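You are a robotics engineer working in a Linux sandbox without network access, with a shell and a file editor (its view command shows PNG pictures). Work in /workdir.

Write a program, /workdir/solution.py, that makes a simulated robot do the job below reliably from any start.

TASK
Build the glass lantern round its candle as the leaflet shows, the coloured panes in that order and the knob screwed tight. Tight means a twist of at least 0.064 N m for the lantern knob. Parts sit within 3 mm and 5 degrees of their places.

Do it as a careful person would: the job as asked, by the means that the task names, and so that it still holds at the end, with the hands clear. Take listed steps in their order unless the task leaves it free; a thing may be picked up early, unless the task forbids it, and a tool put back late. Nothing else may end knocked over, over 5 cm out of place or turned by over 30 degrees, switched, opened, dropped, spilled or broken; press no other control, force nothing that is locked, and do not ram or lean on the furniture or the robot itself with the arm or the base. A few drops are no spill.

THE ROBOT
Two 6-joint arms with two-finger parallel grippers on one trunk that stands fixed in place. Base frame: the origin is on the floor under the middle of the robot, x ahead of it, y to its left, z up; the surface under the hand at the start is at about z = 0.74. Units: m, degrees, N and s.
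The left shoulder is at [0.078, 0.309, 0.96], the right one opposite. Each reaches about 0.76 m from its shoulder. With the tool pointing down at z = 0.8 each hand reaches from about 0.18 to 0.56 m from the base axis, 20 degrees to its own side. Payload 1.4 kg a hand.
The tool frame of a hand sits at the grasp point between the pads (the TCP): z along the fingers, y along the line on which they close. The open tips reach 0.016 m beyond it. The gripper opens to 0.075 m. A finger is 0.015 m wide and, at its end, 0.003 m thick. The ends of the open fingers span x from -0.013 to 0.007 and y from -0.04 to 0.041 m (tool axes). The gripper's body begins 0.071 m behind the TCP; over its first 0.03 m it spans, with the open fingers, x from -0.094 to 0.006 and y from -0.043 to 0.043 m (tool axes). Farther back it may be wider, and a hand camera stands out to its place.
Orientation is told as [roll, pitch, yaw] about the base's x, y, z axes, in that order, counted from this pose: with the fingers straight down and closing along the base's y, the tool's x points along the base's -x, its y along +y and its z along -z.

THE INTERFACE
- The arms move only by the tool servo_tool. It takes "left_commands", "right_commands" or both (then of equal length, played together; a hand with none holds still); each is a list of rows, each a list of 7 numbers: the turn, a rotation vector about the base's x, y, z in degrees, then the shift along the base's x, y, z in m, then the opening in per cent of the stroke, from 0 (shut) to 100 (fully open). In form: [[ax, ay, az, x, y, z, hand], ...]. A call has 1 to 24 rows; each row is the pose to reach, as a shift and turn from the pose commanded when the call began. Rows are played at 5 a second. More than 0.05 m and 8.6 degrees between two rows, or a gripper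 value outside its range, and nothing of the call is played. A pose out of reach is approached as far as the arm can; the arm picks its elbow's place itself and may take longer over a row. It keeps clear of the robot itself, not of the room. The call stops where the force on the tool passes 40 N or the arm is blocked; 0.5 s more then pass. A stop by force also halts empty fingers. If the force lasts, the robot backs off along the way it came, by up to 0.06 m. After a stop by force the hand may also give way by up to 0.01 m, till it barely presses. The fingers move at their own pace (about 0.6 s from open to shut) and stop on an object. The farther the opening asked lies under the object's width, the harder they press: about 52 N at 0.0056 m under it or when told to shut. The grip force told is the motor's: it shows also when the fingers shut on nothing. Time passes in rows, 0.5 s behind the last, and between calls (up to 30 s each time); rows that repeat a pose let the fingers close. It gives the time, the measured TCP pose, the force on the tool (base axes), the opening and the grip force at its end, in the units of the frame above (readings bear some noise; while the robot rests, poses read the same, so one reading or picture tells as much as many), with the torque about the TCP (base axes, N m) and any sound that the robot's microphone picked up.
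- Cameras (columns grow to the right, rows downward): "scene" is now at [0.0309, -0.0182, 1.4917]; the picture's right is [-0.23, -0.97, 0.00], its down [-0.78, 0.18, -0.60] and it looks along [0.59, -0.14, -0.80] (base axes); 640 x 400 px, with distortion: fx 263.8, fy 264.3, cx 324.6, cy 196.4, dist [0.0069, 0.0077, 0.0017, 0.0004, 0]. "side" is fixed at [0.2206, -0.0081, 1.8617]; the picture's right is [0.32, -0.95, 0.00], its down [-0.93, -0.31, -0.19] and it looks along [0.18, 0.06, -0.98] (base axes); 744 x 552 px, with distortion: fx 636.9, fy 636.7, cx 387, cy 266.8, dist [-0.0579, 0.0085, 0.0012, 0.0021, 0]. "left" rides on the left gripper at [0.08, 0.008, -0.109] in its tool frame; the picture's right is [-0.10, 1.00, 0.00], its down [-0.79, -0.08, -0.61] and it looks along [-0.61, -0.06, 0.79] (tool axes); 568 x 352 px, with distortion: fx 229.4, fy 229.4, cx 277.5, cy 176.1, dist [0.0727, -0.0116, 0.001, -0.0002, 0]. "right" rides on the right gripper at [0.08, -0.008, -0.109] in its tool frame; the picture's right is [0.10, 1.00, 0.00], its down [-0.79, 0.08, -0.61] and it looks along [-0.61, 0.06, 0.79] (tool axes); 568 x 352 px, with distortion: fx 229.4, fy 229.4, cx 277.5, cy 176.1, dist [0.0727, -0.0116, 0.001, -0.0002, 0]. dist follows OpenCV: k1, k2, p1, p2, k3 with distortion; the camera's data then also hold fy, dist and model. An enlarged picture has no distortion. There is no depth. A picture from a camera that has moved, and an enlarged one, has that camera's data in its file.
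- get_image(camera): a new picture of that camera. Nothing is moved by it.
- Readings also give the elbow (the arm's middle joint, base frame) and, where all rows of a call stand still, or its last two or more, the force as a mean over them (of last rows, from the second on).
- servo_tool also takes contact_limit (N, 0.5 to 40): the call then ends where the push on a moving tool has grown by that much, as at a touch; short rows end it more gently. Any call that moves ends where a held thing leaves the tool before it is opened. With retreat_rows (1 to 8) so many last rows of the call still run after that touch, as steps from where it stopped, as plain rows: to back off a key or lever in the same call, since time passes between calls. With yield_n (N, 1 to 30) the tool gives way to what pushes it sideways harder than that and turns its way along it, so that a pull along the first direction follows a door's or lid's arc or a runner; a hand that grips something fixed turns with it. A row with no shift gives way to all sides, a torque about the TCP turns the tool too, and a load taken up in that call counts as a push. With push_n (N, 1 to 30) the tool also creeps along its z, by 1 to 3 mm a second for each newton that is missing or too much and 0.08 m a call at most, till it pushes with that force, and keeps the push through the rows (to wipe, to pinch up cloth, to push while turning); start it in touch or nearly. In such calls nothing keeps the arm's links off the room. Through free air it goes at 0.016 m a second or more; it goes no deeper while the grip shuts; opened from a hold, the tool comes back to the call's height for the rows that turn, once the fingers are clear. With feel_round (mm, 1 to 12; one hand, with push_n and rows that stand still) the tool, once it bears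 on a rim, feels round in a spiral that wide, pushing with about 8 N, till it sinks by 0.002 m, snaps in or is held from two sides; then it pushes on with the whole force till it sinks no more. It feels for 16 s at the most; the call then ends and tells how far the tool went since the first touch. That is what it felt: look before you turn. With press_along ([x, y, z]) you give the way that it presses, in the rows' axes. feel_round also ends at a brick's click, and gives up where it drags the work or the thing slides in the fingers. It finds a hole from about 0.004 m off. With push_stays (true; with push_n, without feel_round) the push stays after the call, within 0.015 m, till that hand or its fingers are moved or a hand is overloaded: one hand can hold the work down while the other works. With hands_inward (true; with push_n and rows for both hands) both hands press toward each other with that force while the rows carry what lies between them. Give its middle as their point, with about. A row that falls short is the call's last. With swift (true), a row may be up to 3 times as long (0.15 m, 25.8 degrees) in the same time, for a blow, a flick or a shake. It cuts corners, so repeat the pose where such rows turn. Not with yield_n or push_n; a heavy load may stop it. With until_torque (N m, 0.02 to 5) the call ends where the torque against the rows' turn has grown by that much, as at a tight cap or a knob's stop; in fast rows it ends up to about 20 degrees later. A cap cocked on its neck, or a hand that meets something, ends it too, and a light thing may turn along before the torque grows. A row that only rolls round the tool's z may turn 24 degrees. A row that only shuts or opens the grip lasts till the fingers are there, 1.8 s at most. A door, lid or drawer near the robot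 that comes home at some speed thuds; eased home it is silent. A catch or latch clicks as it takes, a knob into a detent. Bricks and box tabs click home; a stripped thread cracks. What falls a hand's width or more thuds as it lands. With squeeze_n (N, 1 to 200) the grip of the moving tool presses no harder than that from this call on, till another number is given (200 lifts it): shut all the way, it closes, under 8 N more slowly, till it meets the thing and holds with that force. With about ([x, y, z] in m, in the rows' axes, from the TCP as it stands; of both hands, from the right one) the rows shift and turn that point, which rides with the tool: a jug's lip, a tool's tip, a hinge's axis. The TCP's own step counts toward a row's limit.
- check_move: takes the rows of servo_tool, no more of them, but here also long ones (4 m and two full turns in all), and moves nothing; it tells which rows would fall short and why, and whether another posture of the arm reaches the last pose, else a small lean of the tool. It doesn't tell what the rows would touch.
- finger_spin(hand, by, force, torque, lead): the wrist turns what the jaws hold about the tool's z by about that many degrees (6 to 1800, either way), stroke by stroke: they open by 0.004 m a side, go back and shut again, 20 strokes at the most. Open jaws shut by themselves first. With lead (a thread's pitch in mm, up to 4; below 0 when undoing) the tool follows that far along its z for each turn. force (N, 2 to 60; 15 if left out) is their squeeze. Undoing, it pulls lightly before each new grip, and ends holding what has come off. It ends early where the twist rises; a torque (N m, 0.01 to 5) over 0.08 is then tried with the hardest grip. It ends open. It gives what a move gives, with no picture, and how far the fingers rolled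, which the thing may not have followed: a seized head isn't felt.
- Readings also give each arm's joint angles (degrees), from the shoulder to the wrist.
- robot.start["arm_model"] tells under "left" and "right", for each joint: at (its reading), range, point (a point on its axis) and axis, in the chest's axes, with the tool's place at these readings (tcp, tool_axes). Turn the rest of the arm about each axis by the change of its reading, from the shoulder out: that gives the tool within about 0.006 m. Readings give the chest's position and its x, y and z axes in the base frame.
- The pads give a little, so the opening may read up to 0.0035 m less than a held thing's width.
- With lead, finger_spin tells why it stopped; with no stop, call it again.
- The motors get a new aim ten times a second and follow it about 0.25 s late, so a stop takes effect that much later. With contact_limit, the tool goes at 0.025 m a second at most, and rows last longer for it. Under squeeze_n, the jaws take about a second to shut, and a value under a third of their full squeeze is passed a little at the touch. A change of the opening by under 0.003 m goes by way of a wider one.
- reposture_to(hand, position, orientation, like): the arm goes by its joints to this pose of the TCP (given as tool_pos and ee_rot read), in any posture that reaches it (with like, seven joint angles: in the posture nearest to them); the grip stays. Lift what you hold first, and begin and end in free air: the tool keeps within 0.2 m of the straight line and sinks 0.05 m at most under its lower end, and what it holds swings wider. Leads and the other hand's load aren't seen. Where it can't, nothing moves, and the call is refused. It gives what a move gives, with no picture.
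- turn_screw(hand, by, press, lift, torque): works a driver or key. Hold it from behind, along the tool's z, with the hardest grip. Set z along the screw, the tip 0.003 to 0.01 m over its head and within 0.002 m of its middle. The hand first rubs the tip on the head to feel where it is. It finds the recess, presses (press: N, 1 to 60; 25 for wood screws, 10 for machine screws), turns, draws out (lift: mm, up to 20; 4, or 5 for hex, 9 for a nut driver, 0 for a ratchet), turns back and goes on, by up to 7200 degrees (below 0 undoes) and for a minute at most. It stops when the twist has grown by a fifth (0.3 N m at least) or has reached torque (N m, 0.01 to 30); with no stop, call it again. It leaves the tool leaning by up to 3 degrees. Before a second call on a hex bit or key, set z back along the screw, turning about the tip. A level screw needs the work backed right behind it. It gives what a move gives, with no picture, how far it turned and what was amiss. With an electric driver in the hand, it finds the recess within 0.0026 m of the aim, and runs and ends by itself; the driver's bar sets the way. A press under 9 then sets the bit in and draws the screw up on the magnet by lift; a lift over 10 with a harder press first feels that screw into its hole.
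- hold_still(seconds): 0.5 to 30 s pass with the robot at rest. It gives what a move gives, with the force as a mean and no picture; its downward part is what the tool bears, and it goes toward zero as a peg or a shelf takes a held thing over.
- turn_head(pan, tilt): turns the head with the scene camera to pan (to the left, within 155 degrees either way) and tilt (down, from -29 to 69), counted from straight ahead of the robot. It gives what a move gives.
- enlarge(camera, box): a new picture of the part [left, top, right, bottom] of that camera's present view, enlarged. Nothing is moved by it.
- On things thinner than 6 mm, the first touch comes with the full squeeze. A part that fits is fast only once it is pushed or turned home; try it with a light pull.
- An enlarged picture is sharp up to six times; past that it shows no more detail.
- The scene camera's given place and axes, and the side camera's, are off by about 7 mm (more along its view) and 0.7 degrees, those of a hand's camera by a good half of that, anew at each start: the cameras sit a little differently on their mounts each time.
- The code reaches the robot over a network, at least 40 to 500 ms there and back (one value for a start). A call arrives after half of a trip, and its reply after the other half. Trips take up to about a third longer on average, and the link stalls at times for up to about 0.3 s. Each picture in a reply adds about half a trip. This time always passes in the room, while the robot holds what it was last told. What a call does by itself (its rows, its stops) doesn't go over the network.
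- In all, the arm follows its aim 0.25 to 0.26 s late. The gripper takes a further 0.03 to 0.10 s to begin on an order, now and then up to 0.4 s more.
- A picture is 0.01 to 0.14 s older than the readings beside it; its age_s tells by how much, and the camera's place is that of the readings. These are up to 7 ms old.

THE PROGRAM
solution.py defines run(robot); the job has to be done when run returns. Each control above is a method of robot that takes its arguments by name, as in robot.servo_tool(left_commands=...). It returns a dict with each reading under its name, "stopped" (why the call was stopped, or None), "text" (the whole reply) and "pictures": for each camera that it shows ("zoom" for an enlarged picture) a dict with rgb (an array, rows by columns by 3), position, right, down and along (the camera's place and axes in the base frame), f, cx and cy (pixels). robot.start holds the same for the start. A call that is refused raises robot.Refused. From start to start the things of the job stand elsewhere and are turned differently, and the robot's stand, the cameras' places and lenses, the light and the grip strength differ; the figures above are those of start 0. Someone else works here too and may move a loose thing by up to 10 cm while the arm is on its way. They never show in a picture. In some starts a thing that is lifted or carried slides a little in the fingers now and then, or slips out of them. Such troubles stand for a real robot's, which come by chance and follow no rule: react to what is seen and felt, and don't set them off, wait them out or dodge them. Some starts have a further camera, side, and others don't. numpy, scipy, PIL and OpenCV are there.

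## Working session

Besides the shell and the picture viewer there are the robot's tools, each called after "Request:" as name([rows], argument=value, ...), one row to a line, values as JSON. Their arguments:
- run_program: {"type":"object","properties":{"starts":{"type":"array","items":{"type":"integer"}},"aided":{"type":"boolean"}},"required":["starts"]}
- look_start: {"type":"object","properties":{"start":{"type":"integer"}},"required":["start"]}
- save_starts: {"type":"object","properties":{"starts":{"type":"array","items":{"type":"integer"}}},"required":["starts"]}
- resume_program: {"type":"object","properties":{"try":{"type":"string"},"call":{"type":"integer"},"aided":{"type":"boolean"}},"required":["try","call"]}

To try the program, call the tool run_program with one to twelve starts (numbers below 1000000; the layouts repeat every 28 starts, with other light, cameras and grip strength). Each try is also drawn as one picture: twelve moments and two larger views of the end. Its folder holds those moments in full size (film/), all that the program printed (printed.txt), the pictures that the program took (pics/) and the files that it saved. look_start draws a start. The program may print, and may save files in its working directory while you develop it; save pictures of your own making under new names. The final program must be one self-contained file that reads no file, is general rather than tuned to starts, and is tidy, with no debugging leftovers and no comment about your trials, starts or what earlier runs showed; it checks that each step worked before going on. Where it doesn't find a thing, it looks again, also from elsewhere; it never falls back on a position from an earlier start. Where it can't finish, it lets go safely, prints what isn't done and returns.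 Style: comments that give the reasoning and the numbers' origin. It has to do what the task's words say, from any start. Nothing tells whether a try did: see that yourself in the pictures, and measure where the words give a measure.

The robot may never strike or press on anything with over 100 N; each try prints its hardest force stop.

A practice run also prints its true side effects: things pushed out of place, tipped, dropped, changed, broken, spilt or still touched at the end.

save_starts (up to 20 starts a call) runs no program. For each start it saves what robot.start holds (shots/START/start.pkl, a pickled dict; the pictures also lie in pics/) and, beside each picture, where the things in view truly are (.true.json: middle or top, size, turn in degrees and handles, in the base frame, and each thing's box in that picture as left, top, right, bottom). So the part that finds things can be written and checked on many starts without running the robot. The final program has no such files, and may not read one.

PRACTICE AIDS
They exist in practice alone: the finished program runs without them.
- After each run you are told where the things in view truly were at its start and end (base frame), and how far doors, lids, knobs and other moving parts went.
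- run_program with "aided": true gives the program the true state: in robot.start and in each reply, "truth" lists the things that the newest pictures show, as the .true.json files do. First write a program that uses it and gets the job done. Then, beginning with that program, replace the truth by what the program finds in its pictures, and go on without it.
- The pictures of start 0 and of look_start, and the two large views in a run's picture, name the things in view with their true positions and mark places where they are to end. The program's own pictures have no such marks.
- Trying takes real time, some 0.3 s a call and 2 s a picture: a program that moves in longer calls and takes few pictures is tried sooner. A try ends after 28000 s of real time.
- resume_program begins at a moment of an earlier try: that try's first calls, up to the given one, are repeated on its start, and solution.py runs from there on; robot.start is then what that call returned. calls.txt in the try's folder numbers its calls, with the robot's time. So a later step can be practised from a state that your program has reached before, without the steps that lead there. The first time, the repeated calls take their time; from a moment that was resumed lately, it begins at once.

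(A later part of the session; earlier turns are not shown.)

View /workdir/view/a.png

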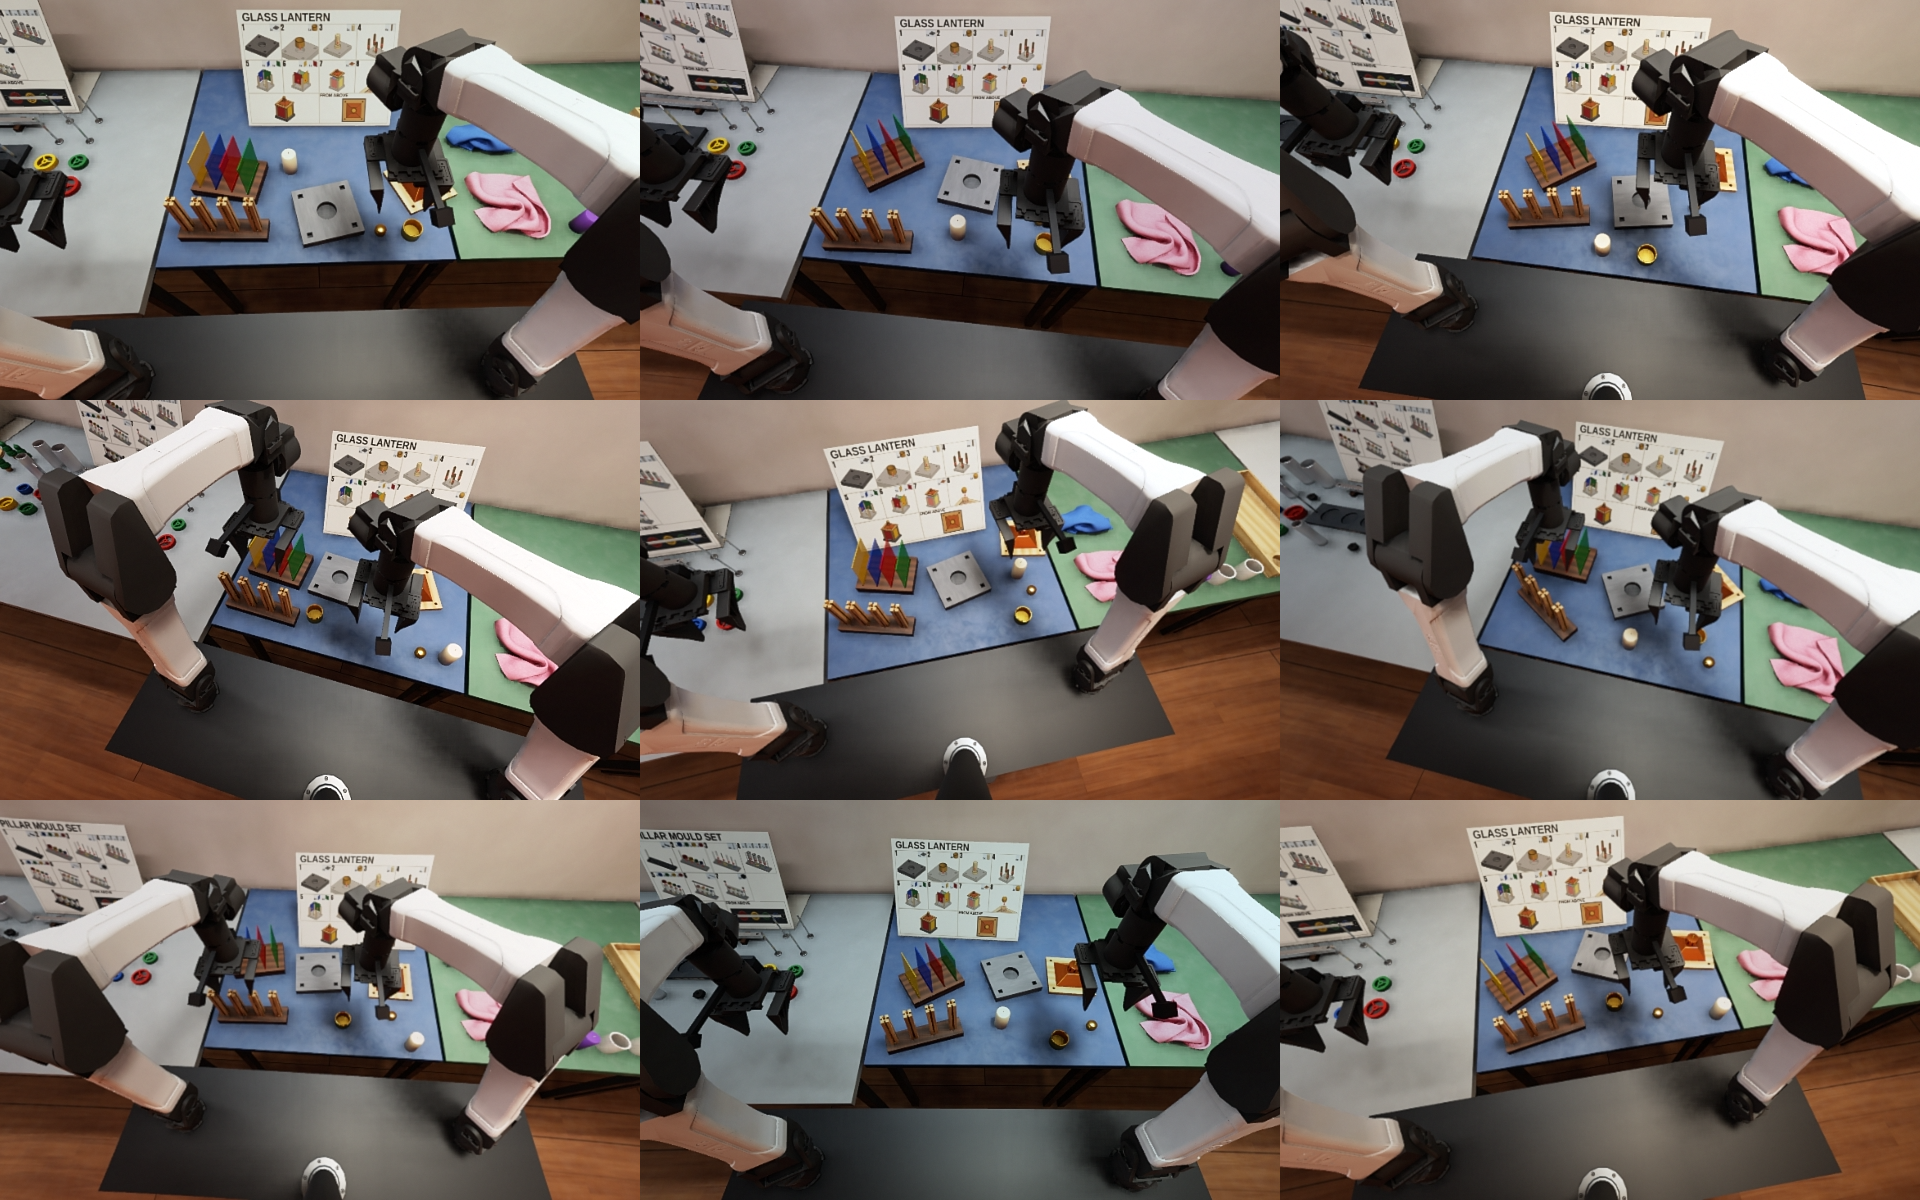

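```bash
cd /workdir; cat > dev/summ.py <<'E'
import json,glob,pickle,sys
import numpy as np
odd=set()
for s in range(28):
    th={}
    for f in glob.glob(f'shots/{s}/pics/*.true.json'):
        for t in json.load(open(f))['things']:
            if 'size' not in t: odd.add(json.dumps(t)); continue
            th[(t['name'],tuple(t['centre']))]=t
    d=pickle.load(open(f'shots/{s}/start.pkl','rb'))
    def g(n):
        l=[t for k,t in th.items() if n in k[0]]
        if not l: return '-'
        c=np.mean([t['centre'] for t in l],0)
        return '%.2f,%5.2f,%4d'%(c[0],c[1],l[0]['yaw'])
    panes=sorted([t for k,t in th.items() if 'glass pane' in k[0]],key=lambda t:t['centre'][1])
    p=d['pictures']
    print('%2d'%s,'base',g('lantern base'),'post',g('grooved'),'pane',g('glass pane'),''.join(t['name'][0] for t in panes),'roof',g('roof'),'cup',g('brass')[:10],'can',g('cream')[:10],'knob',g('knob')[:10],'f',p['scene']['f'],p['left']['f'],p['right']['f'],p['left']['rgb'].shape[:2],p['scene']['position'].round(2), p['side']['position'].round(2) if 'side' in p else None)
print(list(odd)[:5])
E
python3 dev/summ.py
cat > solution.py <<'E'
import numpy as np, cv2
def proj(p,X):
    d=np.array(X)-p['position']; z=d@p['along']
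    return p['cx']+p['f']*(d@p['right'])/z, p['cy']+p['f']*(d@p['down'])/z, z
def run(robot):
    s=robot.start
    print(s.keys()); print(s['truth'])
    print([a for a in dir(robot) if not a.startswith('_')])
    r=robot.servo_tool(right_commands=[[0,0,0,-0.01*i,-0.03*i,0.005*i,100] for i in range(1,11)])
    print(r['text']); print(r.keys(), r['pictures'].keys())
    r=robot.get_image(camera='side'); print(r['text'])
    side=r['pictures']['side']; truth=r['truth']
    r=robot.enlarge(camera='side',box=[380,0,660,150]); print(r['text'], {k:(v if k!='rgb' else v.shape) for k,v in r['pictures']['zoom'].items()})
    r=robot.enlarge(camera='scene',box=[195,60,355,190]); print(r['text'], {k:(v if k!='rgb' else v.shape) for k,v in r['pictures']['zoom'].items()})
    for box in ([385,0,520,100],[510,0,645,100],[420,90,600,145]):
        robot.enlarge(camera='side',box=box)
    for cam in ('side','scene'):
        p=s['pictures'][cam]
        for t in truth:
            if t['name'] in ('lantern base','lantern roof','lantern knob','brass candle cup','cream pillar candle','post holder','red glass pane'):
                u,v,z=proj(p,t['centre']); h=max(max(t['size'])*0.75*p['f']/z,12)
                r=robot.enlarge(camera=cam,box=[int(u-h),int(v-h),int(u+h),int(v+h)])
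                print(t['name'],h,{k:(v if k!='rgb' else v.shape) for k,v in r['pictures']['zoom'].items()},r.get('time'))
E
```

```text
 0 base 0.54,-0.06, -97 post 0.36, 0.14, -99 pane 0.56, 0.14,   4 grby roof 0.51,-0.31, -71 cup 0.35,-0.29 can 0.40,-0.12 knob 0.45,-0.18 f 263.8 229.4 229.4 (352, 568) [ 0.03 -0.02  1.49] [ 0.22 -0.01  1.86]
 1 base 0.42,-0.03,  12 post 0.38, 0.22, -92 pane 0.53, 0.22, -11 grby roof 0.51,-0.27,  23 cup 0.37,-0.23 can 0.57, 0.07 knob 0.37,-0.15 f 329.2 229.4 229.4 (352, 568) [ 0.03 -0.    1.48] [0.13 0.56 1.62]
 2 base 0.54, 0.04,  -9 post 0.35, 0.27, -86 pane 0.59, 0.28,  38 grby roof 0.58,-0.17, 100 cup 0.38,-0.15 can 0.40, 0.06 knob 0.45,-0.14 f 327.3 229.4 229.4 (352, 568) [0.03 0.01 1.49] [ 0.78 -0.46  1.51]
 3 base 0.40,-0.04, -80 post 0.32, 0.20, -80 pane 0.50, 0.20,  38 grby roof 0.53,-0.22,  92 cup 0.25,-0.06 can 0.26, 0.05 knob 0.40,-0.18 f 304.4 229.4 229.4 (352, 568) [0.02 0.01 1.48] [0.67 0.61 1.63]
 4 base 0.48, 0.11, -96 post 0.33, 0.29, -92 pane 0.49, 0.30,  -5 grby roof 0.51,-0.11,  19 cup 0.35, 0.14 can 0.33,-0.22 knob 0.32,-0.15 f 280.8 229.4 229.4 (352, 568) [0.02 0.02 1.48] [0.71 0.6  1.5 ]
 5 base 0.42,-0.07,-166 post 0.32, 0.18,-105 pane 0.48, 0.14, -15 grby roof 0.54,-0.31, -11 cup 0.26,-0.23 can 0.41,-0.26 knob 0.34,-0.28 f 274.4 229.4 229.4 (352, 568) [ 0.02 -0.01  1.47] [0.64 0.75 1.48]
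 6 base 0.45, 0.04, 117 post 0.33, 0.27,-123 pane 0.51, 0.26,  -3 grby roof 0.51,-0.19, -49 cup 0.34,-0.15 can 0.29, 0.02 knob 0.28,-0.19 f 282.6 229.4 229.4 (352, 568) [0.02 0.01 1.48] [ 0.77 -0.9   1.57]
 7 base 0.52, 0.05, -84 post 0.35, 0.24, -88 pane 0.56, 0.26,  11 grby roof 0.51,-0.19, 179 cup 0.35,-0.03 can 0.29,-0.24 knob 0.38,-0.18 f 260.8 229.4 229.4 (352, 568) [0.02 0.   1.48] [0.64 0.62 1.48]
 8 base 0.59,-0.14, 107 post 0.38, 0.11, -74 pane 0.57, 0.11,  30 grby roof 0.59,-0.33,  86 cup 0.36,-0.25 can 0.42,-0.10 knob 0.41,-0.35 f 291.1 229.4 229.4 (352, 568) [ 0.03 -0.    1.49] [0.07 0.42 1.66]
 9 base 0.54,-0.10, 155 post 0.32, 0.09, -79 pane 0.49, 0.15,  31 grby roof 0.52,-0.36,-102 cup 0.38,-0.10 can 0.30,-0.37 knob 0.33,-0.21 f 293.6 229.4 229.4 (352, 568) [ 0.02 -0.01  1.48] [0.8  0.46 1.65]
10 base 0.55, 0.05,  63 post 0.38, 0.17, -94 pane 0.62, 0.28, -18 grby roof 0.53,-0.16,  67 cup 0.38,-0.21 can 0.40, 0.01 knob 0.34,-0.08 f 315.1 229.4 229.4 (352, 568) [0.03 0.   1.48] [0.66 0.78 1.48]
11 base 0.51,-0.10, -36 post 0.33, 0.12, -81 pane 0.55, 0.12, -24 grby roof 0.50,-0.33, -66 cup 0.34,-0.32 can 0.34,-0.09 knob 0.34,-0.19 f 265.5 229.4 229.4 (352, 568) [ 0.03 -0.    1.49] [0.78 0.56 1.56]
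12 base 0.54, 0.15, -81 post 0.30, 0.26, -93 pane 0.47, 0.36,   3 grby roof 0.56,-0.05, -89 cup 0.34,-0.09 can 0.40, 0.02 knob 0.58,-0.16 f 295.5 229.4 229.4 (352, 568) [0.03 0.01 1.48] [-0.1   0.92  1.72]
13 base 0.50, 0.10, -77 post 0.36, 0.22, -94 pane 0.57, 0.31,   9 grby roof 0.48,-0.09,  -2 cup 0.29, 0.20 can 0.30,-0.15 knob 0.36,-0.01 f 242.7 229.4 229.4 (352, 568) [0.02 0.03 1.49] [-0.08  1.    1.57]
14 base 0.56,-0.03,-168 post 0.40, 0.18, -89 pane 0.53, 0.20,  10 grby roof 0.45,-0.23, 118 cup 0.35, 0.03 can 0.37,-0.04 knob 0.29,-0.17 f 268.3 229.4 229.4 (352, 568) [ 0.02 -0.01  1.48] [ 0.59 -0.58  1.49]
15 base 0.47, 0.12,-120 post 0.31, 0.33, -87 pane 0.48, 0.34,   2 grby roof 0.49,-0.10, 105 cup 0.25, 0.02 can 0.30, 0.10 knob 0.31,-0.06 f 302.6 229.4 229.4 (352, 568) [0.02 0.02 1.48] [-0.19  1.16  2.03]
16 base 0.53, 0.05,-103 post 0.38, 0.20, -98 pane 0.59, 0.26,  -1 grby roof 0.60,-0.16,  29 cup 0.42,-0.10 can 0.35, 0.01 knob 0.45,-0.21 f 334.3 229.4 229.4 (352, 568) [0.03 0.01 1.49] [0.28 0.87 1.91]
17 base 0.46,-0.02, -92 post 0.32, 0.20, -86 pane 0.48, 0.21,   5 grby roof 0.47,-0.28,  86 cup 0.32,-0.06 can 0.48,-0.17 knob 0.28,-0.28 f 300.5 229.4 229.4 (352, 568) [ 0.02 -0.01  1.48] [0.73 0.43 1.52]
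18 base 0.56, 0.15,  87 post 0.37, 0.32,-107 pane 0.60, 0.35, -12 grby roof 0.62,-0.09,-139 cup 0.38, 0.11 can 0.41, 0.00 knob 0.42,-0.15 f 296.0 229.4 229.4 (352, 568) [0.03 0.02 1.49] [0.57 0.83 1.54]
19 base 0.42,-0.12,  12 post 0.29, 0.10,-100 pane 0.45, 0.14,  25 grby roof 0.47,-0.34, 108 cup 0.29,-0.07 can 0.27,-0.25 knob 0.34,-0.36 f 299.2 229.4 229.4 (352, 568) [ 0.03 -0.02  1.49] [0.2  0.52 1.69]
20 base 0.53, 0.11, -93 post 0.37, 0.27,-105 pane 0.61, 0.31,  -3 grby roof 0.55,-0.11,-105 cup 0.40,-0.10 can 0.35, 0.02 knob 0.37, 0.09 f 251.8 229.4 229.4 (352, 568) [0.03 0.02 1.49] [0.4  0.79 1.4 ]
21 base 0.53, 0.00, -84 post 0.35, 0.17, -84 pane 0.53, 0.19,  -4 grby roof 0.60,-0.22, 178 cup 0.40,-0.23 can 0.38,-0.12 knob 0.48,-0.15 f 333.6 229.4 229.4 (352, 568) [ 0.03 -0.    1.48] [0.54 0.67 1.62]
22 base 0.51, 0.14, -98 post 0.31, 0.33, -90 pane 0.55, 0.36,   4 grby roof 0.52,-0.10, -74 cup 0.35, 0.12 can 0.37, 0.03 knob 0.35,-0.09 f 332.7 229.4 229.4 (352, 568) [0.02 0.02 1.49] [-0.09  1.04  1.59]
23 base 0.53, 0.06,  -7 post 0.39, 0.13, -85 pane 0.54, 0.24,   6 grby roof 0.54,-0.26,  41 cup 0.60,-0.10 can 0.40,-0.21 knob 0.37,-0.08 f 282.6 229.4 229.4 (352, 568) [ 0.02 -0.01  1.48] [0.16 0.58 1.66]
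24 base 0.57, 0.05,   8 post 0.36, 0.25, -98 pane 0.54, 0.30,  -8 grby roof 0.48,-0.15, 170 cup 0.64,-0.13 can 0.40, 0.08 knob 0.34,-0.18 f 287.0 229.4 229.4 (352, 568) [0.03 0.01 1.48] [0.21 0.59 1.63]
25 base 0.53, 0.12, -22 post 0.31, 0.33,-100 pane 0.51, 0.34, -19 grby roof 0.56,-0.09, -50 cup 0.36, 0.18 can 0.31, 0.05 knob 0.35,-0.00 f 250.1 229.4 229.4 (352, 568) [0.02 0.03 1.48] [0.8  0.6  1.52]
26 base 0.43, 0.10,  90 post 0.40, 0.30, -75 pane 0.55, 0.32,  -3 grby roof 0.57,-0.10,  11 cup 0.34,-0.03 can 0.30, 0.20 knob 0.55, 0.03 f 252.9 229.4 229.4 (352, 568) [0.02 0.02 1.48] [0.53 0.77 1.44]
27 base 0.48, 0.06,   0 post 0.33, 0.18, -85 pane 0.47, 0.26, -10 grby roof 0.45,-0.12,-164 cup 0.31,-0.24 can 0.43,-0.26 knob 0.32,-0.11 f 302.1 229.4 229.4 (352, 568) [0.02 0.   1.48] [0.05 1.02 1.5 ]
['{"name": "pink face cloth", "centre": [0.38, -0.388, 0.757], "corners": [[0.299, -0.445, 0.758], [0.472, -0.459, 0.749], [0.472, -0.301, 0.743], [0.328, -0.317, 0.748]], "top_z": 0.799, "own_corners": [[0.374, -0.298, 0.743], [0.342, -0.413, 0.743], [0.45, -0.417, 0.753], [0.472, -0.301, 0.743]], "lies_open": 0.42, "box": [446, 178, 511, 219]}', '{"name": "pink face cloth", "centre": [0.33, -0.439, 0.757], "corners": [[0.248, -0.495, 0.758], [0.422, -0.509, 0.749], [0.422, -0.351, 0.743], [0.277, -0.367, 0.748]], "top_z": 0.799, "own_corners": [[0.324, -0.348, 0.743], [0.291, -0.463, 0.743], [0.4, -0.467, 0.753], [0.422, -0.351, 0.743]], "lies_open": 0.42, "box": [158, 447, 326, 560]}', '{"name": "pink face cloth", "centre": [0.43, -0.388, 0.757], "corners": [[0.349, -0.445, 0.758], [0.522, -0.459, 0.749], [0.522, -0.301, 0.743], [0.378, -0.317, 0.748]], "top_z": 0.799, "own_corners": [[0.424, -0.298, 0.743], [0.392, -0.413, 0.743], [0.5, -0.417, 0.753], [0.522, -0.301, 0.743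]], "lies_open": 0.42, "box": [259, 67, 353, 134]}', '{"name": "pink face cloth", "centre": [0.38, -0.388, 0.757], "corners": [[0.299, -0.445, 0.758], [0.472, -0.459, 0.749], [0.472, -0.301, 0.743], [0.328, -0.317, 0.748]], "top_z": 0.799, "own_corners": [[0.374, -0.298, 0.743], [0.342, -0.413, 0.743], [0.45, -0.417, 0.753], [0.472, -0.301, 0.743]], "lies_open": 0.42, "box": [-23, 60, 131, 186]}', '{"name": "pink face cloth", "centre": [0.38, -0.389, 0.757], "corners": [[0.298, -0.445, 0.758], [0.472, -0.459, 0.749], [0.472, -0.301, 0.743], [0.327, -0.317, 0.748]], "top_z": 0.799, "own_corners": [[0.374, -0.298, 0.743], [0.341, -0.413, 0.743], [0.45, -0.417, 0.753], [0.472, -0.301, 0.743]], "lies_open": 0.42, "box": [274, 87, 370, 152]}']
```

Request:
run_program(starts=[0], aided=true)

```text
start 0: the program ran to its end; ended at 8 s after 19 calls; force stops 0; side effects: none; picture: runs/003_start0/film.png
truly, at the start (base frame, m): lantern base middle [0.542, -0.06, 0.753], turned -97.0 degrees; grooved post middle [0.377, 0.224, 0.824], turned -99.0 degrees; grooved post middle [0.368, 0.17, 0.824], turned -99.0 degrees; grooved post middle [0.36, 0.117, 0.824], turned -99.0 degrees; grooved post middle [0.351, 0.064, 0.824], turned -99.0 degrees; red glass pane middle [0.558, 0.123, 0.809], turned 4.0 degrees; yellow glass pane middle [0.553, 0.203, 0.809], turned 4.0 degrees; green glass pane middle [0.561, 0.081, 0.809], turned 4.0 degrees; blue glass pane middle [0.556, 0.161, 0.809], turned 4.0 degrees; brass candle cup middle [0.352, -0.295, 0.756], turned 34.0 degrees; cream pillar candle middle [0.4, -0.121, 0.778], turned 85.0 degrees; lantern roof middle [0.505, -0.306, 0.776], turned -71.0 degrees; lantern knob middle [0.449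, -0.185, 0.754], turned 88.0 degrees; red centring cap middle [0.524, 0.55, 0.747], turned -90.0 degrees; blue centring cap middle [0.524, 0.635, 0.747], turned -90.0 degrees; post holder middle [0.364, 0.144, 0.752], turned -99.0 degrees
truly, at the end (base frame, m): lantern base middle [0.542, -0.06, 0.753], turned -97.0 degrees; grooved post middle [0.377, 0.224, 0.824], turned -99.0 degrees; grooved post middle [0.368, 0.17, 0.824], turned -99.0 degrees; grooved post middle [0.36, 0.117, 0.824], turned -99.0 degrees; grooved post middle [0.351, 0.064, 0.824], turned -99.0 degrees; red glass pane middle [0.558, 0.123, 0.809], turned 4.0 degrees; yellow glass pane middle [0.553, 0.203, 0.809], turned 4.0 degrees; green glass pane middle [0.561, 0.081, 0.809], turned 4.0 degrees; blue glass pane middle [0.556, 0.161, 0.809], turned 4.0 degrees; brass candle cup middle [0.352, -0.295, 0.756], turned 34.0 degrees; cream pillar candle middle [0.4, -0.121, 0.778], turned 85.0 degrees; lantern roof middle [0.505, -0.306, 0.776], turned -71.0 degrees; lantern knob middle [0.449, -0.185, 0.754], turned 88.0 degrees; red centring cap middle [0.524, 0.55, 0.747], turned -90.0 degrees; pink face cloth middle [0.43, -0.589, 0.757], its own corners [[0.424, -0.498, 0.743], [0.391, -0.613, 0.743], [0.5, -0.617, 0.753], [0.522, -0.501, 0.743]], 42% lying open; blue centring cap middle [0.524, 0.635, 0.747], turned -90.0 degrees
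[-0.9311, -0.3107, -0.1913]), 'along': array([ 0.1815,  0.0606, -0.9815]), 'f': 5227.1, 'cx': -412.7, 'cy': -83.6, 'age_s': 0.053, 'rgb': (552, 744, 3)} None
lantern roof 60.840331024458486 {'position': array([ 0.2206, -0.0081,  1.8617]), 'right': array([ 0.3165, -0.9486,  0.    ]), 'down': array([-0.9311, -0.3107, -0.1913]), 'along': array([ 0.1815,  0.0606, -0.9815]), 'f': 2851.4, 'cx': -598.9, 'cy': 185.2, 'age_s': 0.061, 'rgb': (552, 744, 3)} None
lantern knob 12 {'position': array([ 0.2206, -0.0081,  1.8617]), 'right': array([ 0.3165, -0.9486,  0.    ]), 'down': array([-0.9311, -0.3107, -0.1913]), 'along': array([ 0.1815,  0.0606, -0.9815]), 'f': 9396.5, 'cx': -1636.9, 'cy': -170.1, 'age_s': 0.039, 'rgb': (552, 744, 3)} None
lantern base 33.15510590306677 {'position': array([ 0.0309, -0.0182,  1.4917]), 'right': array([-0.2291, -0.9734,  0.    ]), 'down': array([-0.7775,  0.1829, -0.6017]), 'along': array([ 0.5857, -0.1378, -0.7987]), 'f': 1565.3, 'cx': 456.9, 'cy': 132.8, 'age_s': 0.035, 'rgb': (397, 640, 3)} None
red glass pane 28.92344215527257 {'position': array([ 0.0309, -0.0182,  1.4917]), 'right': array([-0.2291, -0.9734,  0.    ]), 'down': array([-0.7775,  0.1829, -0.6017]), 'along': array([ 0.5857, -0.1378, -0.7987]), 'f': 1808.5, 'cx': 882.3, 'cy': 146.7, 'age_s': 0.046, 'rgb': (397, 640, 3)} None
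brass candle cup 12 {'position': array([ 0.0309, -0.0182,  1.4917]), 'right': array([-0.2291, -0.9734,  0.    ]), 'down': array([-0.7775,  0.1829, -0.6017]), 'along': array([ 0.5857, -0.1378, -0.7987]), 'f': 4130.4, 'cx': -671.5, 'cy': -512.7, 'age_s': 0.047, 'rgb': (397, 640, 3)} None
cream pillar candle 19.03402371798692 {'position': array([ 0.0309, -0.0182,  1.4917]), 'right': array([-0.2291, -0.9734,  0.    ]), 'down': array([-0.7775,  0.1829, -0.6017]), 'along': array([ 0.5857, -0.1378, -0.7987]), 'f': 2765.5, 'cx': 274.1, 'cy': -226.3, 'age_s': 0.025, 'rgb': (397, 640, 3)} None
lantern roof 31.15857384421141 {'position': array([ 0.0309, -0.0182,  1.4917]), 'right': array([-0.2291, -0.9734,  0.    ]), 'down': array([-0.7775,  0.1829, -0.6017]), 'along': array([ 0.5857, -0.1378, -0.7987]), 'f': 1691.4, 'cx': -3.0, 'cy': 181.8, 'age_s': 0.037, 'rgb': (397, 640, 3)} None
lantern knob 12 {'position': array([ 0.0309, -0.0182,  1.4917]), 'right': array([-0.2291, -0.9734,  0.    ]), 'down': array([-0.7775,  0.1829, -0.6017]), 'along': array([ 0.5857, -0.1378, -0.7987]), 'f': 4130.4, 'cx': 0.5, 'cy': -217.1, 'age_s': 0.048, 'rgb': (397, 640, 3)} None
```

```bash
cd /workdir; ls -R runs/003_start0 | head -100; cut -c1-900 runs/003_start0/printed.txt | head -60; cat runs/003_start0/calls.txt
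```

```text
runs/003_start0:
calls.txt
film
film.png
pics
printed.txt
solution.py

runs/003_start0/film:
00_0s.png
01_0s.png
02_0s.png
03_5s.png
04_5s.png
05_5s.png
06_5s.png
07_5s.png
08_5s.png
09_8s.png
10_8s.png
11_8s.png

runs/003_start0/pics:
000_left.json
000_left.png
000_right.json
000_right.png
000_scene.json
000_scene.png
000_side.json
000_side.png
002_side.json
002_side.png
003_zoom.json
003_zoom.png
004_zoom.json
004_zoom.png
005_zoom.json
005_zoom.png
006_zoom.json
006_zoom.png
007_zoom.json
007_zoom.png
008_zoom.json
008_zoom.png
009_zoom.json
009_zoom.png
011_zoom.json
011_zoom.png
012_zoom.json
012_zoom.png
013_zoom.json
013_zoom.png
014_zoom.json
014_zoom.png
015_zoom.json
015_zoom.png
016_zoom.json
016_zoom.png
017_zoom.json
017_zoom.png
018_zoom.json
018_zoom.png
019_zoom.json
019_zoom.png
020_zoom.json
020_zoom.png
dict_keys(['stopped', 'text', 'time', 'left_tool_pos', 'left_ee_rot', 'left_ft_force', 'left_ft_torque', 'left_width', 'left_grip_force', 'left_joint angles', 'left_elbow', 'right_tool_pos', 'right_ee_rot', 'right_ft_force', 'right_ft_torque', 'right_width', 'right_grip_force', 'right_joint angles', 'right_elbow', 'chest position', 'chest axes', 'head pan, tilt', 'truth', 'pictures', 'arm_model'])
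[{'name': 'lantern base', 'centre': [0.542, -0.06, 0.753], 'size': [0.15, 0.15, 0.026], 'yaw': -97.0, 'tilt': 0, 'foot_top_z': [0.74, 0.766]}, {'name': 'grooved post', 'centre': [0.377, 0.224, 0.824], 'size': [0.02, 0.02, 0.15], 'yaw': -99.0, 'tilt': 0, 'foot_top_z': [0.749, 0.899]}, {'name': 'grooved post', 'centre': [0.368, 0.17, 0.824], 'size': [0.02, 0.02, 0.15], 'yaw': -99.0, 'tilt': 0, 'foot_top_z': [0.749, 0.899]}, {'name': 'grooved post', 'centre': [0.36, 0.117, 0.824], 'size': [0.02, 0.02, 0.15], 'yaw': -99.0, 'tilt': 0, 'foot_top_z': [0.749, 0.899]}, {'name': 'grooved post', 'centre': [0.351, 0.064, 0.824], 'size': [0.02, 0.02, 0.15], 'yaw': -99.0, 'tilt': 0, 'foot_top_z': [0.749, 0.899]}, {'name': 'red glass pane', 'centre': [0.558, 0.123, 0.809], 'size': [0.098, 0.003, 0.122], 'yaw': 4.0, 'tilt': 2, 'foot_top_z': [0.748, 0.87]}, {'name': 'yellow glass pane', 'centre': [0.553,
['Refused', 'start']
time: 2.5
left_tool_pos: [0.2791, 0.4425, 0.9625]
left_ee_rot: [0.4, 0.0, 0.2]
left_ft_force: [0.5, -0.4, -0.5]
left_ft_torque: [0.04, 0.01, -0.02]
left_width: 0.0751
left_grip_force: 0.0
left_joint angles: [-28.3, 5.9, 0.0, 102.4, 71.5, 90.4, -28.1]
left_elbow: [0.0992, 0.3223, 1.2231]
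right_tool_pos: [0.2444, -0.4717, 1.0328]
right_ee_rot: [0.0, -0.2, -0.1]
right_ft_force: [-2.4, 1.4, -1.8]
right_ft_torque: [-0.02, 0.02, -0.03]
right_width: 0.0751
right_grip_force: 0.0
right_joint angles: [-37.0, 3.8, 0.0, 88.5, 87.5, 89.9, -36.9]
right_elbow: [0.0877, -0.3276, 1.2226]
right hand out of reach, approached as far as the arm can: row 9 (row 9: joint 4 at its end (1 is at the shoulder); short by 0.011 m and 0.0 degrees)
right joints allow a turn about the tool's z of: [170.0, -80.0]
chest position: [-0.0, 0.0, 0.9601]
chest axes: [[1.0, 0.0, 0.0], [0.0, 1.0, 0.0], [0.0, 0.0, 1.0]]
head pan, tilt: [-13.2, 53.0]
dict_keys(['stopped', 'text', 'time', 'left_tool_pos', 'left_ee_rot', 'left_ft_force', 'left_ft_torque', 'left_width', 'left_grip_force', 'left_joint angles', 'left_elbow', 'right_tool_pos', 'right_ee_rot', 'right_ft_force', 'right_ft_torque', 'right_width', 'right_grip_force', 'right_joint angles', 'right_elbow', 'right hand out of reach, approached as far as the arm can', "right joints allow a turn about the tool's z of", 'chest position', 'chest axes', 'head pan, tilt', 'truth', 'pictures']) dict_keys([])
taken
2.61 times; it has an f, cx and cy of its own {'position': array([ 0.2206, -0.0081,  1.8617]), 'right': array([ 0.3165, -0.9486,  0.    ]), 'down': array([-0.9311, -0.3107, -0.1913]), 'along': array([ 0.1815,  0.0606, -0.9815]), 'f': 1661.1, 'cx': 19.0, 'cy': 780.0, 'age_s': 0.068, 'rgb': (552, 744, 3)}
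3.06 times; it has an f, cx and cy of its own {'position': array([ 0.0309, -0.0182,  1.4917]), 'right': array([-0.2291, -0.9734,  0.    ]), 'down': array([-0.7775,  0.1829, -0.6017]), 'along': array([ 0.5857, -0.1378, -0.7987]), 'f': 806.3, 'cx': 471.2, 'cy': 416.2, 'age_s': 0.034, 'rgb': (397, 640, 3)}
lantern base 62.666283043173095 {'position': array([ 0.2206, -0.0081,  1.8617]), 'right': array([ 0.3165, -0.9486,  0.    ]), 'down': array([-0.9311, -0.3107, -0.1913]), 'along': array([ 0.1815,  0.0606, -0.9815]), 'f': 2800.1, 'cx': 3.8, 'cy': 454.0, 'age_s': 0.052, 'rgb': (552, 744, 3)} None
red glass pane 52.86278768289931 {'position': array([ 0.2206, -0.0081,  1.8617]), 'right': array([ 0.3165, -0.9486,  0.    ]), 'down': array([-0.9311, -0.3107, -0.1913]), 'along': array([ 0.1815,  0.0606, -0.9815]), 'f': 3325.6, 'cx': 430.0, 'cy': 744.0, 'age_s': 0.04, 'rgb': (552, 744, 3)} None
brass candle cup 20.564780212971147 {'position': array([ 0.2206, -0.0081,  1.8617]), 'right': array([ 0.3165, -0.9486,  0.    ]), 'down': array([-0.9311, -0.3107, -0.1913]), 'along': array([ 0.1815,  0.0606, -0.9815]), 'f': 8470.6, 'cx': -2065.1, 'cy': -1110.2, 'age_s': 0.074, 'rgb': (552, 744, 3)} None
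cream pillar candle 33.76350025722644 {'position': array([ 0.2206, -0.0081,  1.8617]), 'right': array([ 0.3165, -0.9486,  0.    ]), 'down': array([-0.9311, -0.3107, -0.1913]), 'along': array([ 0.1815,  0.0606, -0.9815]), 'f': 5227.1, 'cx': -412.7, 'cy': -83.6, 'age_s': 0.053, 'rgb': (552, 744, 3)} None
lantern roof 60.840331024458486 {'position': array([ 0.2206, -0.0081,  1.8617]), 'right': array([ 0.3165, -0.9486,  0.    ]), 'down': array([-0.9311, -0.3107, -0.1913]), 'along': array([ 0.1815,  0.0606, -0.9815]), 'f': 2851.4, 'cx': -598.9, 'cy': 185.2, 'age_s': 0.061, 'rgb': (552, 744, 3)} None
lantern knob 12 {'position': array([ 0.2206, -0.0081,  1.8617]), 'right': array([ 0.3165, -0.9486,  0.    ]), 'down': array([-0.9311, -0.3107, -0.1913]), 'along': array([ 0.1815,  0.0606, -0.9815]), 'f': 9396.5, 'cx': -1636.9, 'cy': -170.1, 'age_s': 0.039, 'rgb': (552, 744, 3)} None
lantern base 33.15510590306677 {'position': array([ 0.0309, -0.0182,  1.4917]), 'right': array([-0.2291, -0.9734,  0.    ]), 'down': array([-0.7775,  0.1829, -0.6017]), 'along': array([ 0.5857, -0.1378, -0.7987]), 'f': 1565.3, 'cx': 456.9, 'cy': 132.8, 'age_s': 0.035, 'rgb': (397, 640, 3)} None
red glass pane 28.92344215527257 {'position': array([ 0.0309, -0.0182,  1.4917]), 'right': array([-0.2291, -0.9734,  0.    ]), 'down': array([-0.7775,  0.1829, -0.6017]), 'along': array([ 0.5857, -0.1378, -0.7987]), 'f': 1808.5, 'cx': 882.3, 'cy': 146.7, 'age_s': 0.046, 'rgb': (397, 640, 3)} None
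brass candle cup 12 {'position': array([ 0.0309, -0.0182,  1.4917]), 'right': array([-0.2291, -0.9734,  0.    ]), 'down': array([-0.7775,  0.1829, -0.6017]), 'along': array([ 0.5857, -0.1378, -0.7987]), 'f': 4130.4, 'cx': -671.5, 'cy': -512.7, 'age_s': 0.047, 'rgb': (397, 640, 3)} None
cream pillar candle 19.03402371798692 {'position': array([ 0.0309, -0.0182,  1.4917]), 'right': array([-0.2291, -0.9734,  0.    ]), 'down': array([-0.7775,  0.1829, -0.6017]), 'along': array([ 0.5857, -0.1378, -0.7987]), 'f': 2765.5, 'cx': 274.1, 'cy': -226.3, 'age_s': 0.025, 'rgb': (397, 640, 3)} None
lantern roof 31.15857384421141 {'position': array([ 0.0309, -0.0182,  1.4917]), 'right': array([-0.2291, -0.9734,  0.    ]), 'down': array([-0.7775,  0.1829, -0.6017]), 'along': array([ 0.5857, -0.1378, -0.7987]), 'f': 1691.4, 'cx': -3.0, 'cy': 181.8, 'age_s': 0.037, 'rgb': (397, 640, 3)} None
lantern knob 12 {'position': array([ 0.0309, -0.0182,  1.4917]), 'right': array([-0.2291, -0.9734,  0.    ]), 'down': array([-0.7775,  0.1829, -0.6017]), 'along': array([ 0.5857, -0.1378, -0.7987]), 'f': 4130.4, 'cx': 0.5, 'cy': -217.1, 'age_s': 0.048, 'rgb': (397, 640, 3)} None
1 2.5 s servo_tool
2 2.7 s get_image
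3 3.0 s enlarge
4 3.4 s enlarge
5 3.7 s enlarge
6 4.1 s enlarge
7 4.4 s enlarge
8 4.7 s enlarge
9 5.1 s enlarge
10 5.4 s enlarge
11 5.7 s enlarge
12 6.0 s enlarge
13 6.3 s enlarge
14 6.6 s enlarge
15 6.9 s enlarge
16 7.2 s enlarge
17 7.5 s enlarge
18 7.9 s enlarge
19 8.2 s enlarge
```

View /workdir/runs/003_start0/film.png

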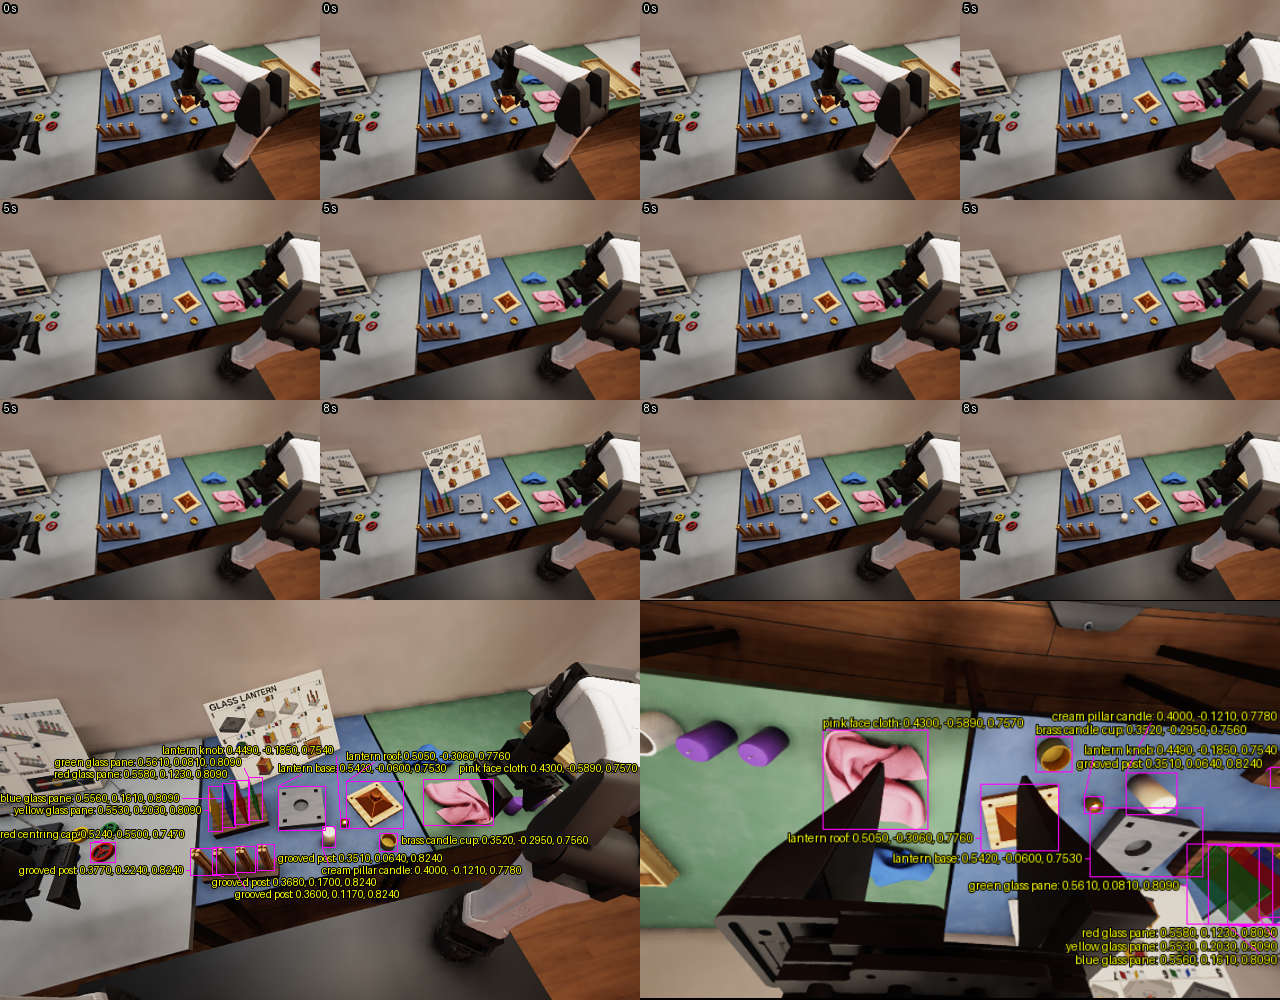

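```bash
cd /workdir; cat > dev/mont.py <<'E'
import sys
from PIL import Image, ImageDraw
def mont(files,out,cols=2,w=None):
    ims=[Image.open(f).convert('RGB') if isinstance(f,str) else Image.fromarray(f) for f in files]
    if w: ims=[i.resize((w,int(i.height*w/i.width)),Image.LANCZOS) for i in ims]
    W=max(i.width for i in ims);H=max(i.height for i in ims)
    rows=(len(ims)+cols-1)//cols
    M=Image.new('RGB',(W*cols,H*rows))
    for k,i in enumerate(ims):
        M.paste(i,(W*(k%cols),H*(k//cols)))
        if isinstance(files[k],str): ImageDraw.Draw(M).text((W*(k%cols)+2,H*(k//cols)+2),files[k].split('/')[-1],fill=(0,255,0))
    M.save(out)
if __name__=='__main__':
    mont(sys.argv[4:],sys.argv[1],int(sys.argv[2]),int(sys.argv[3]))
E
P=runs/003_start0/pics; python3 dev/mont.py view/a.png 2 0 $P/003_zoom.png $P/005_zoom.png $P/006_zoom.png $P/007_zoom.png;  python3 dev/mont.py view/b.png 3 600 $P/0{08,09,11,12,13,14,15,16,17,18,19,20}_zoom.png
```

```text
(no output)
```

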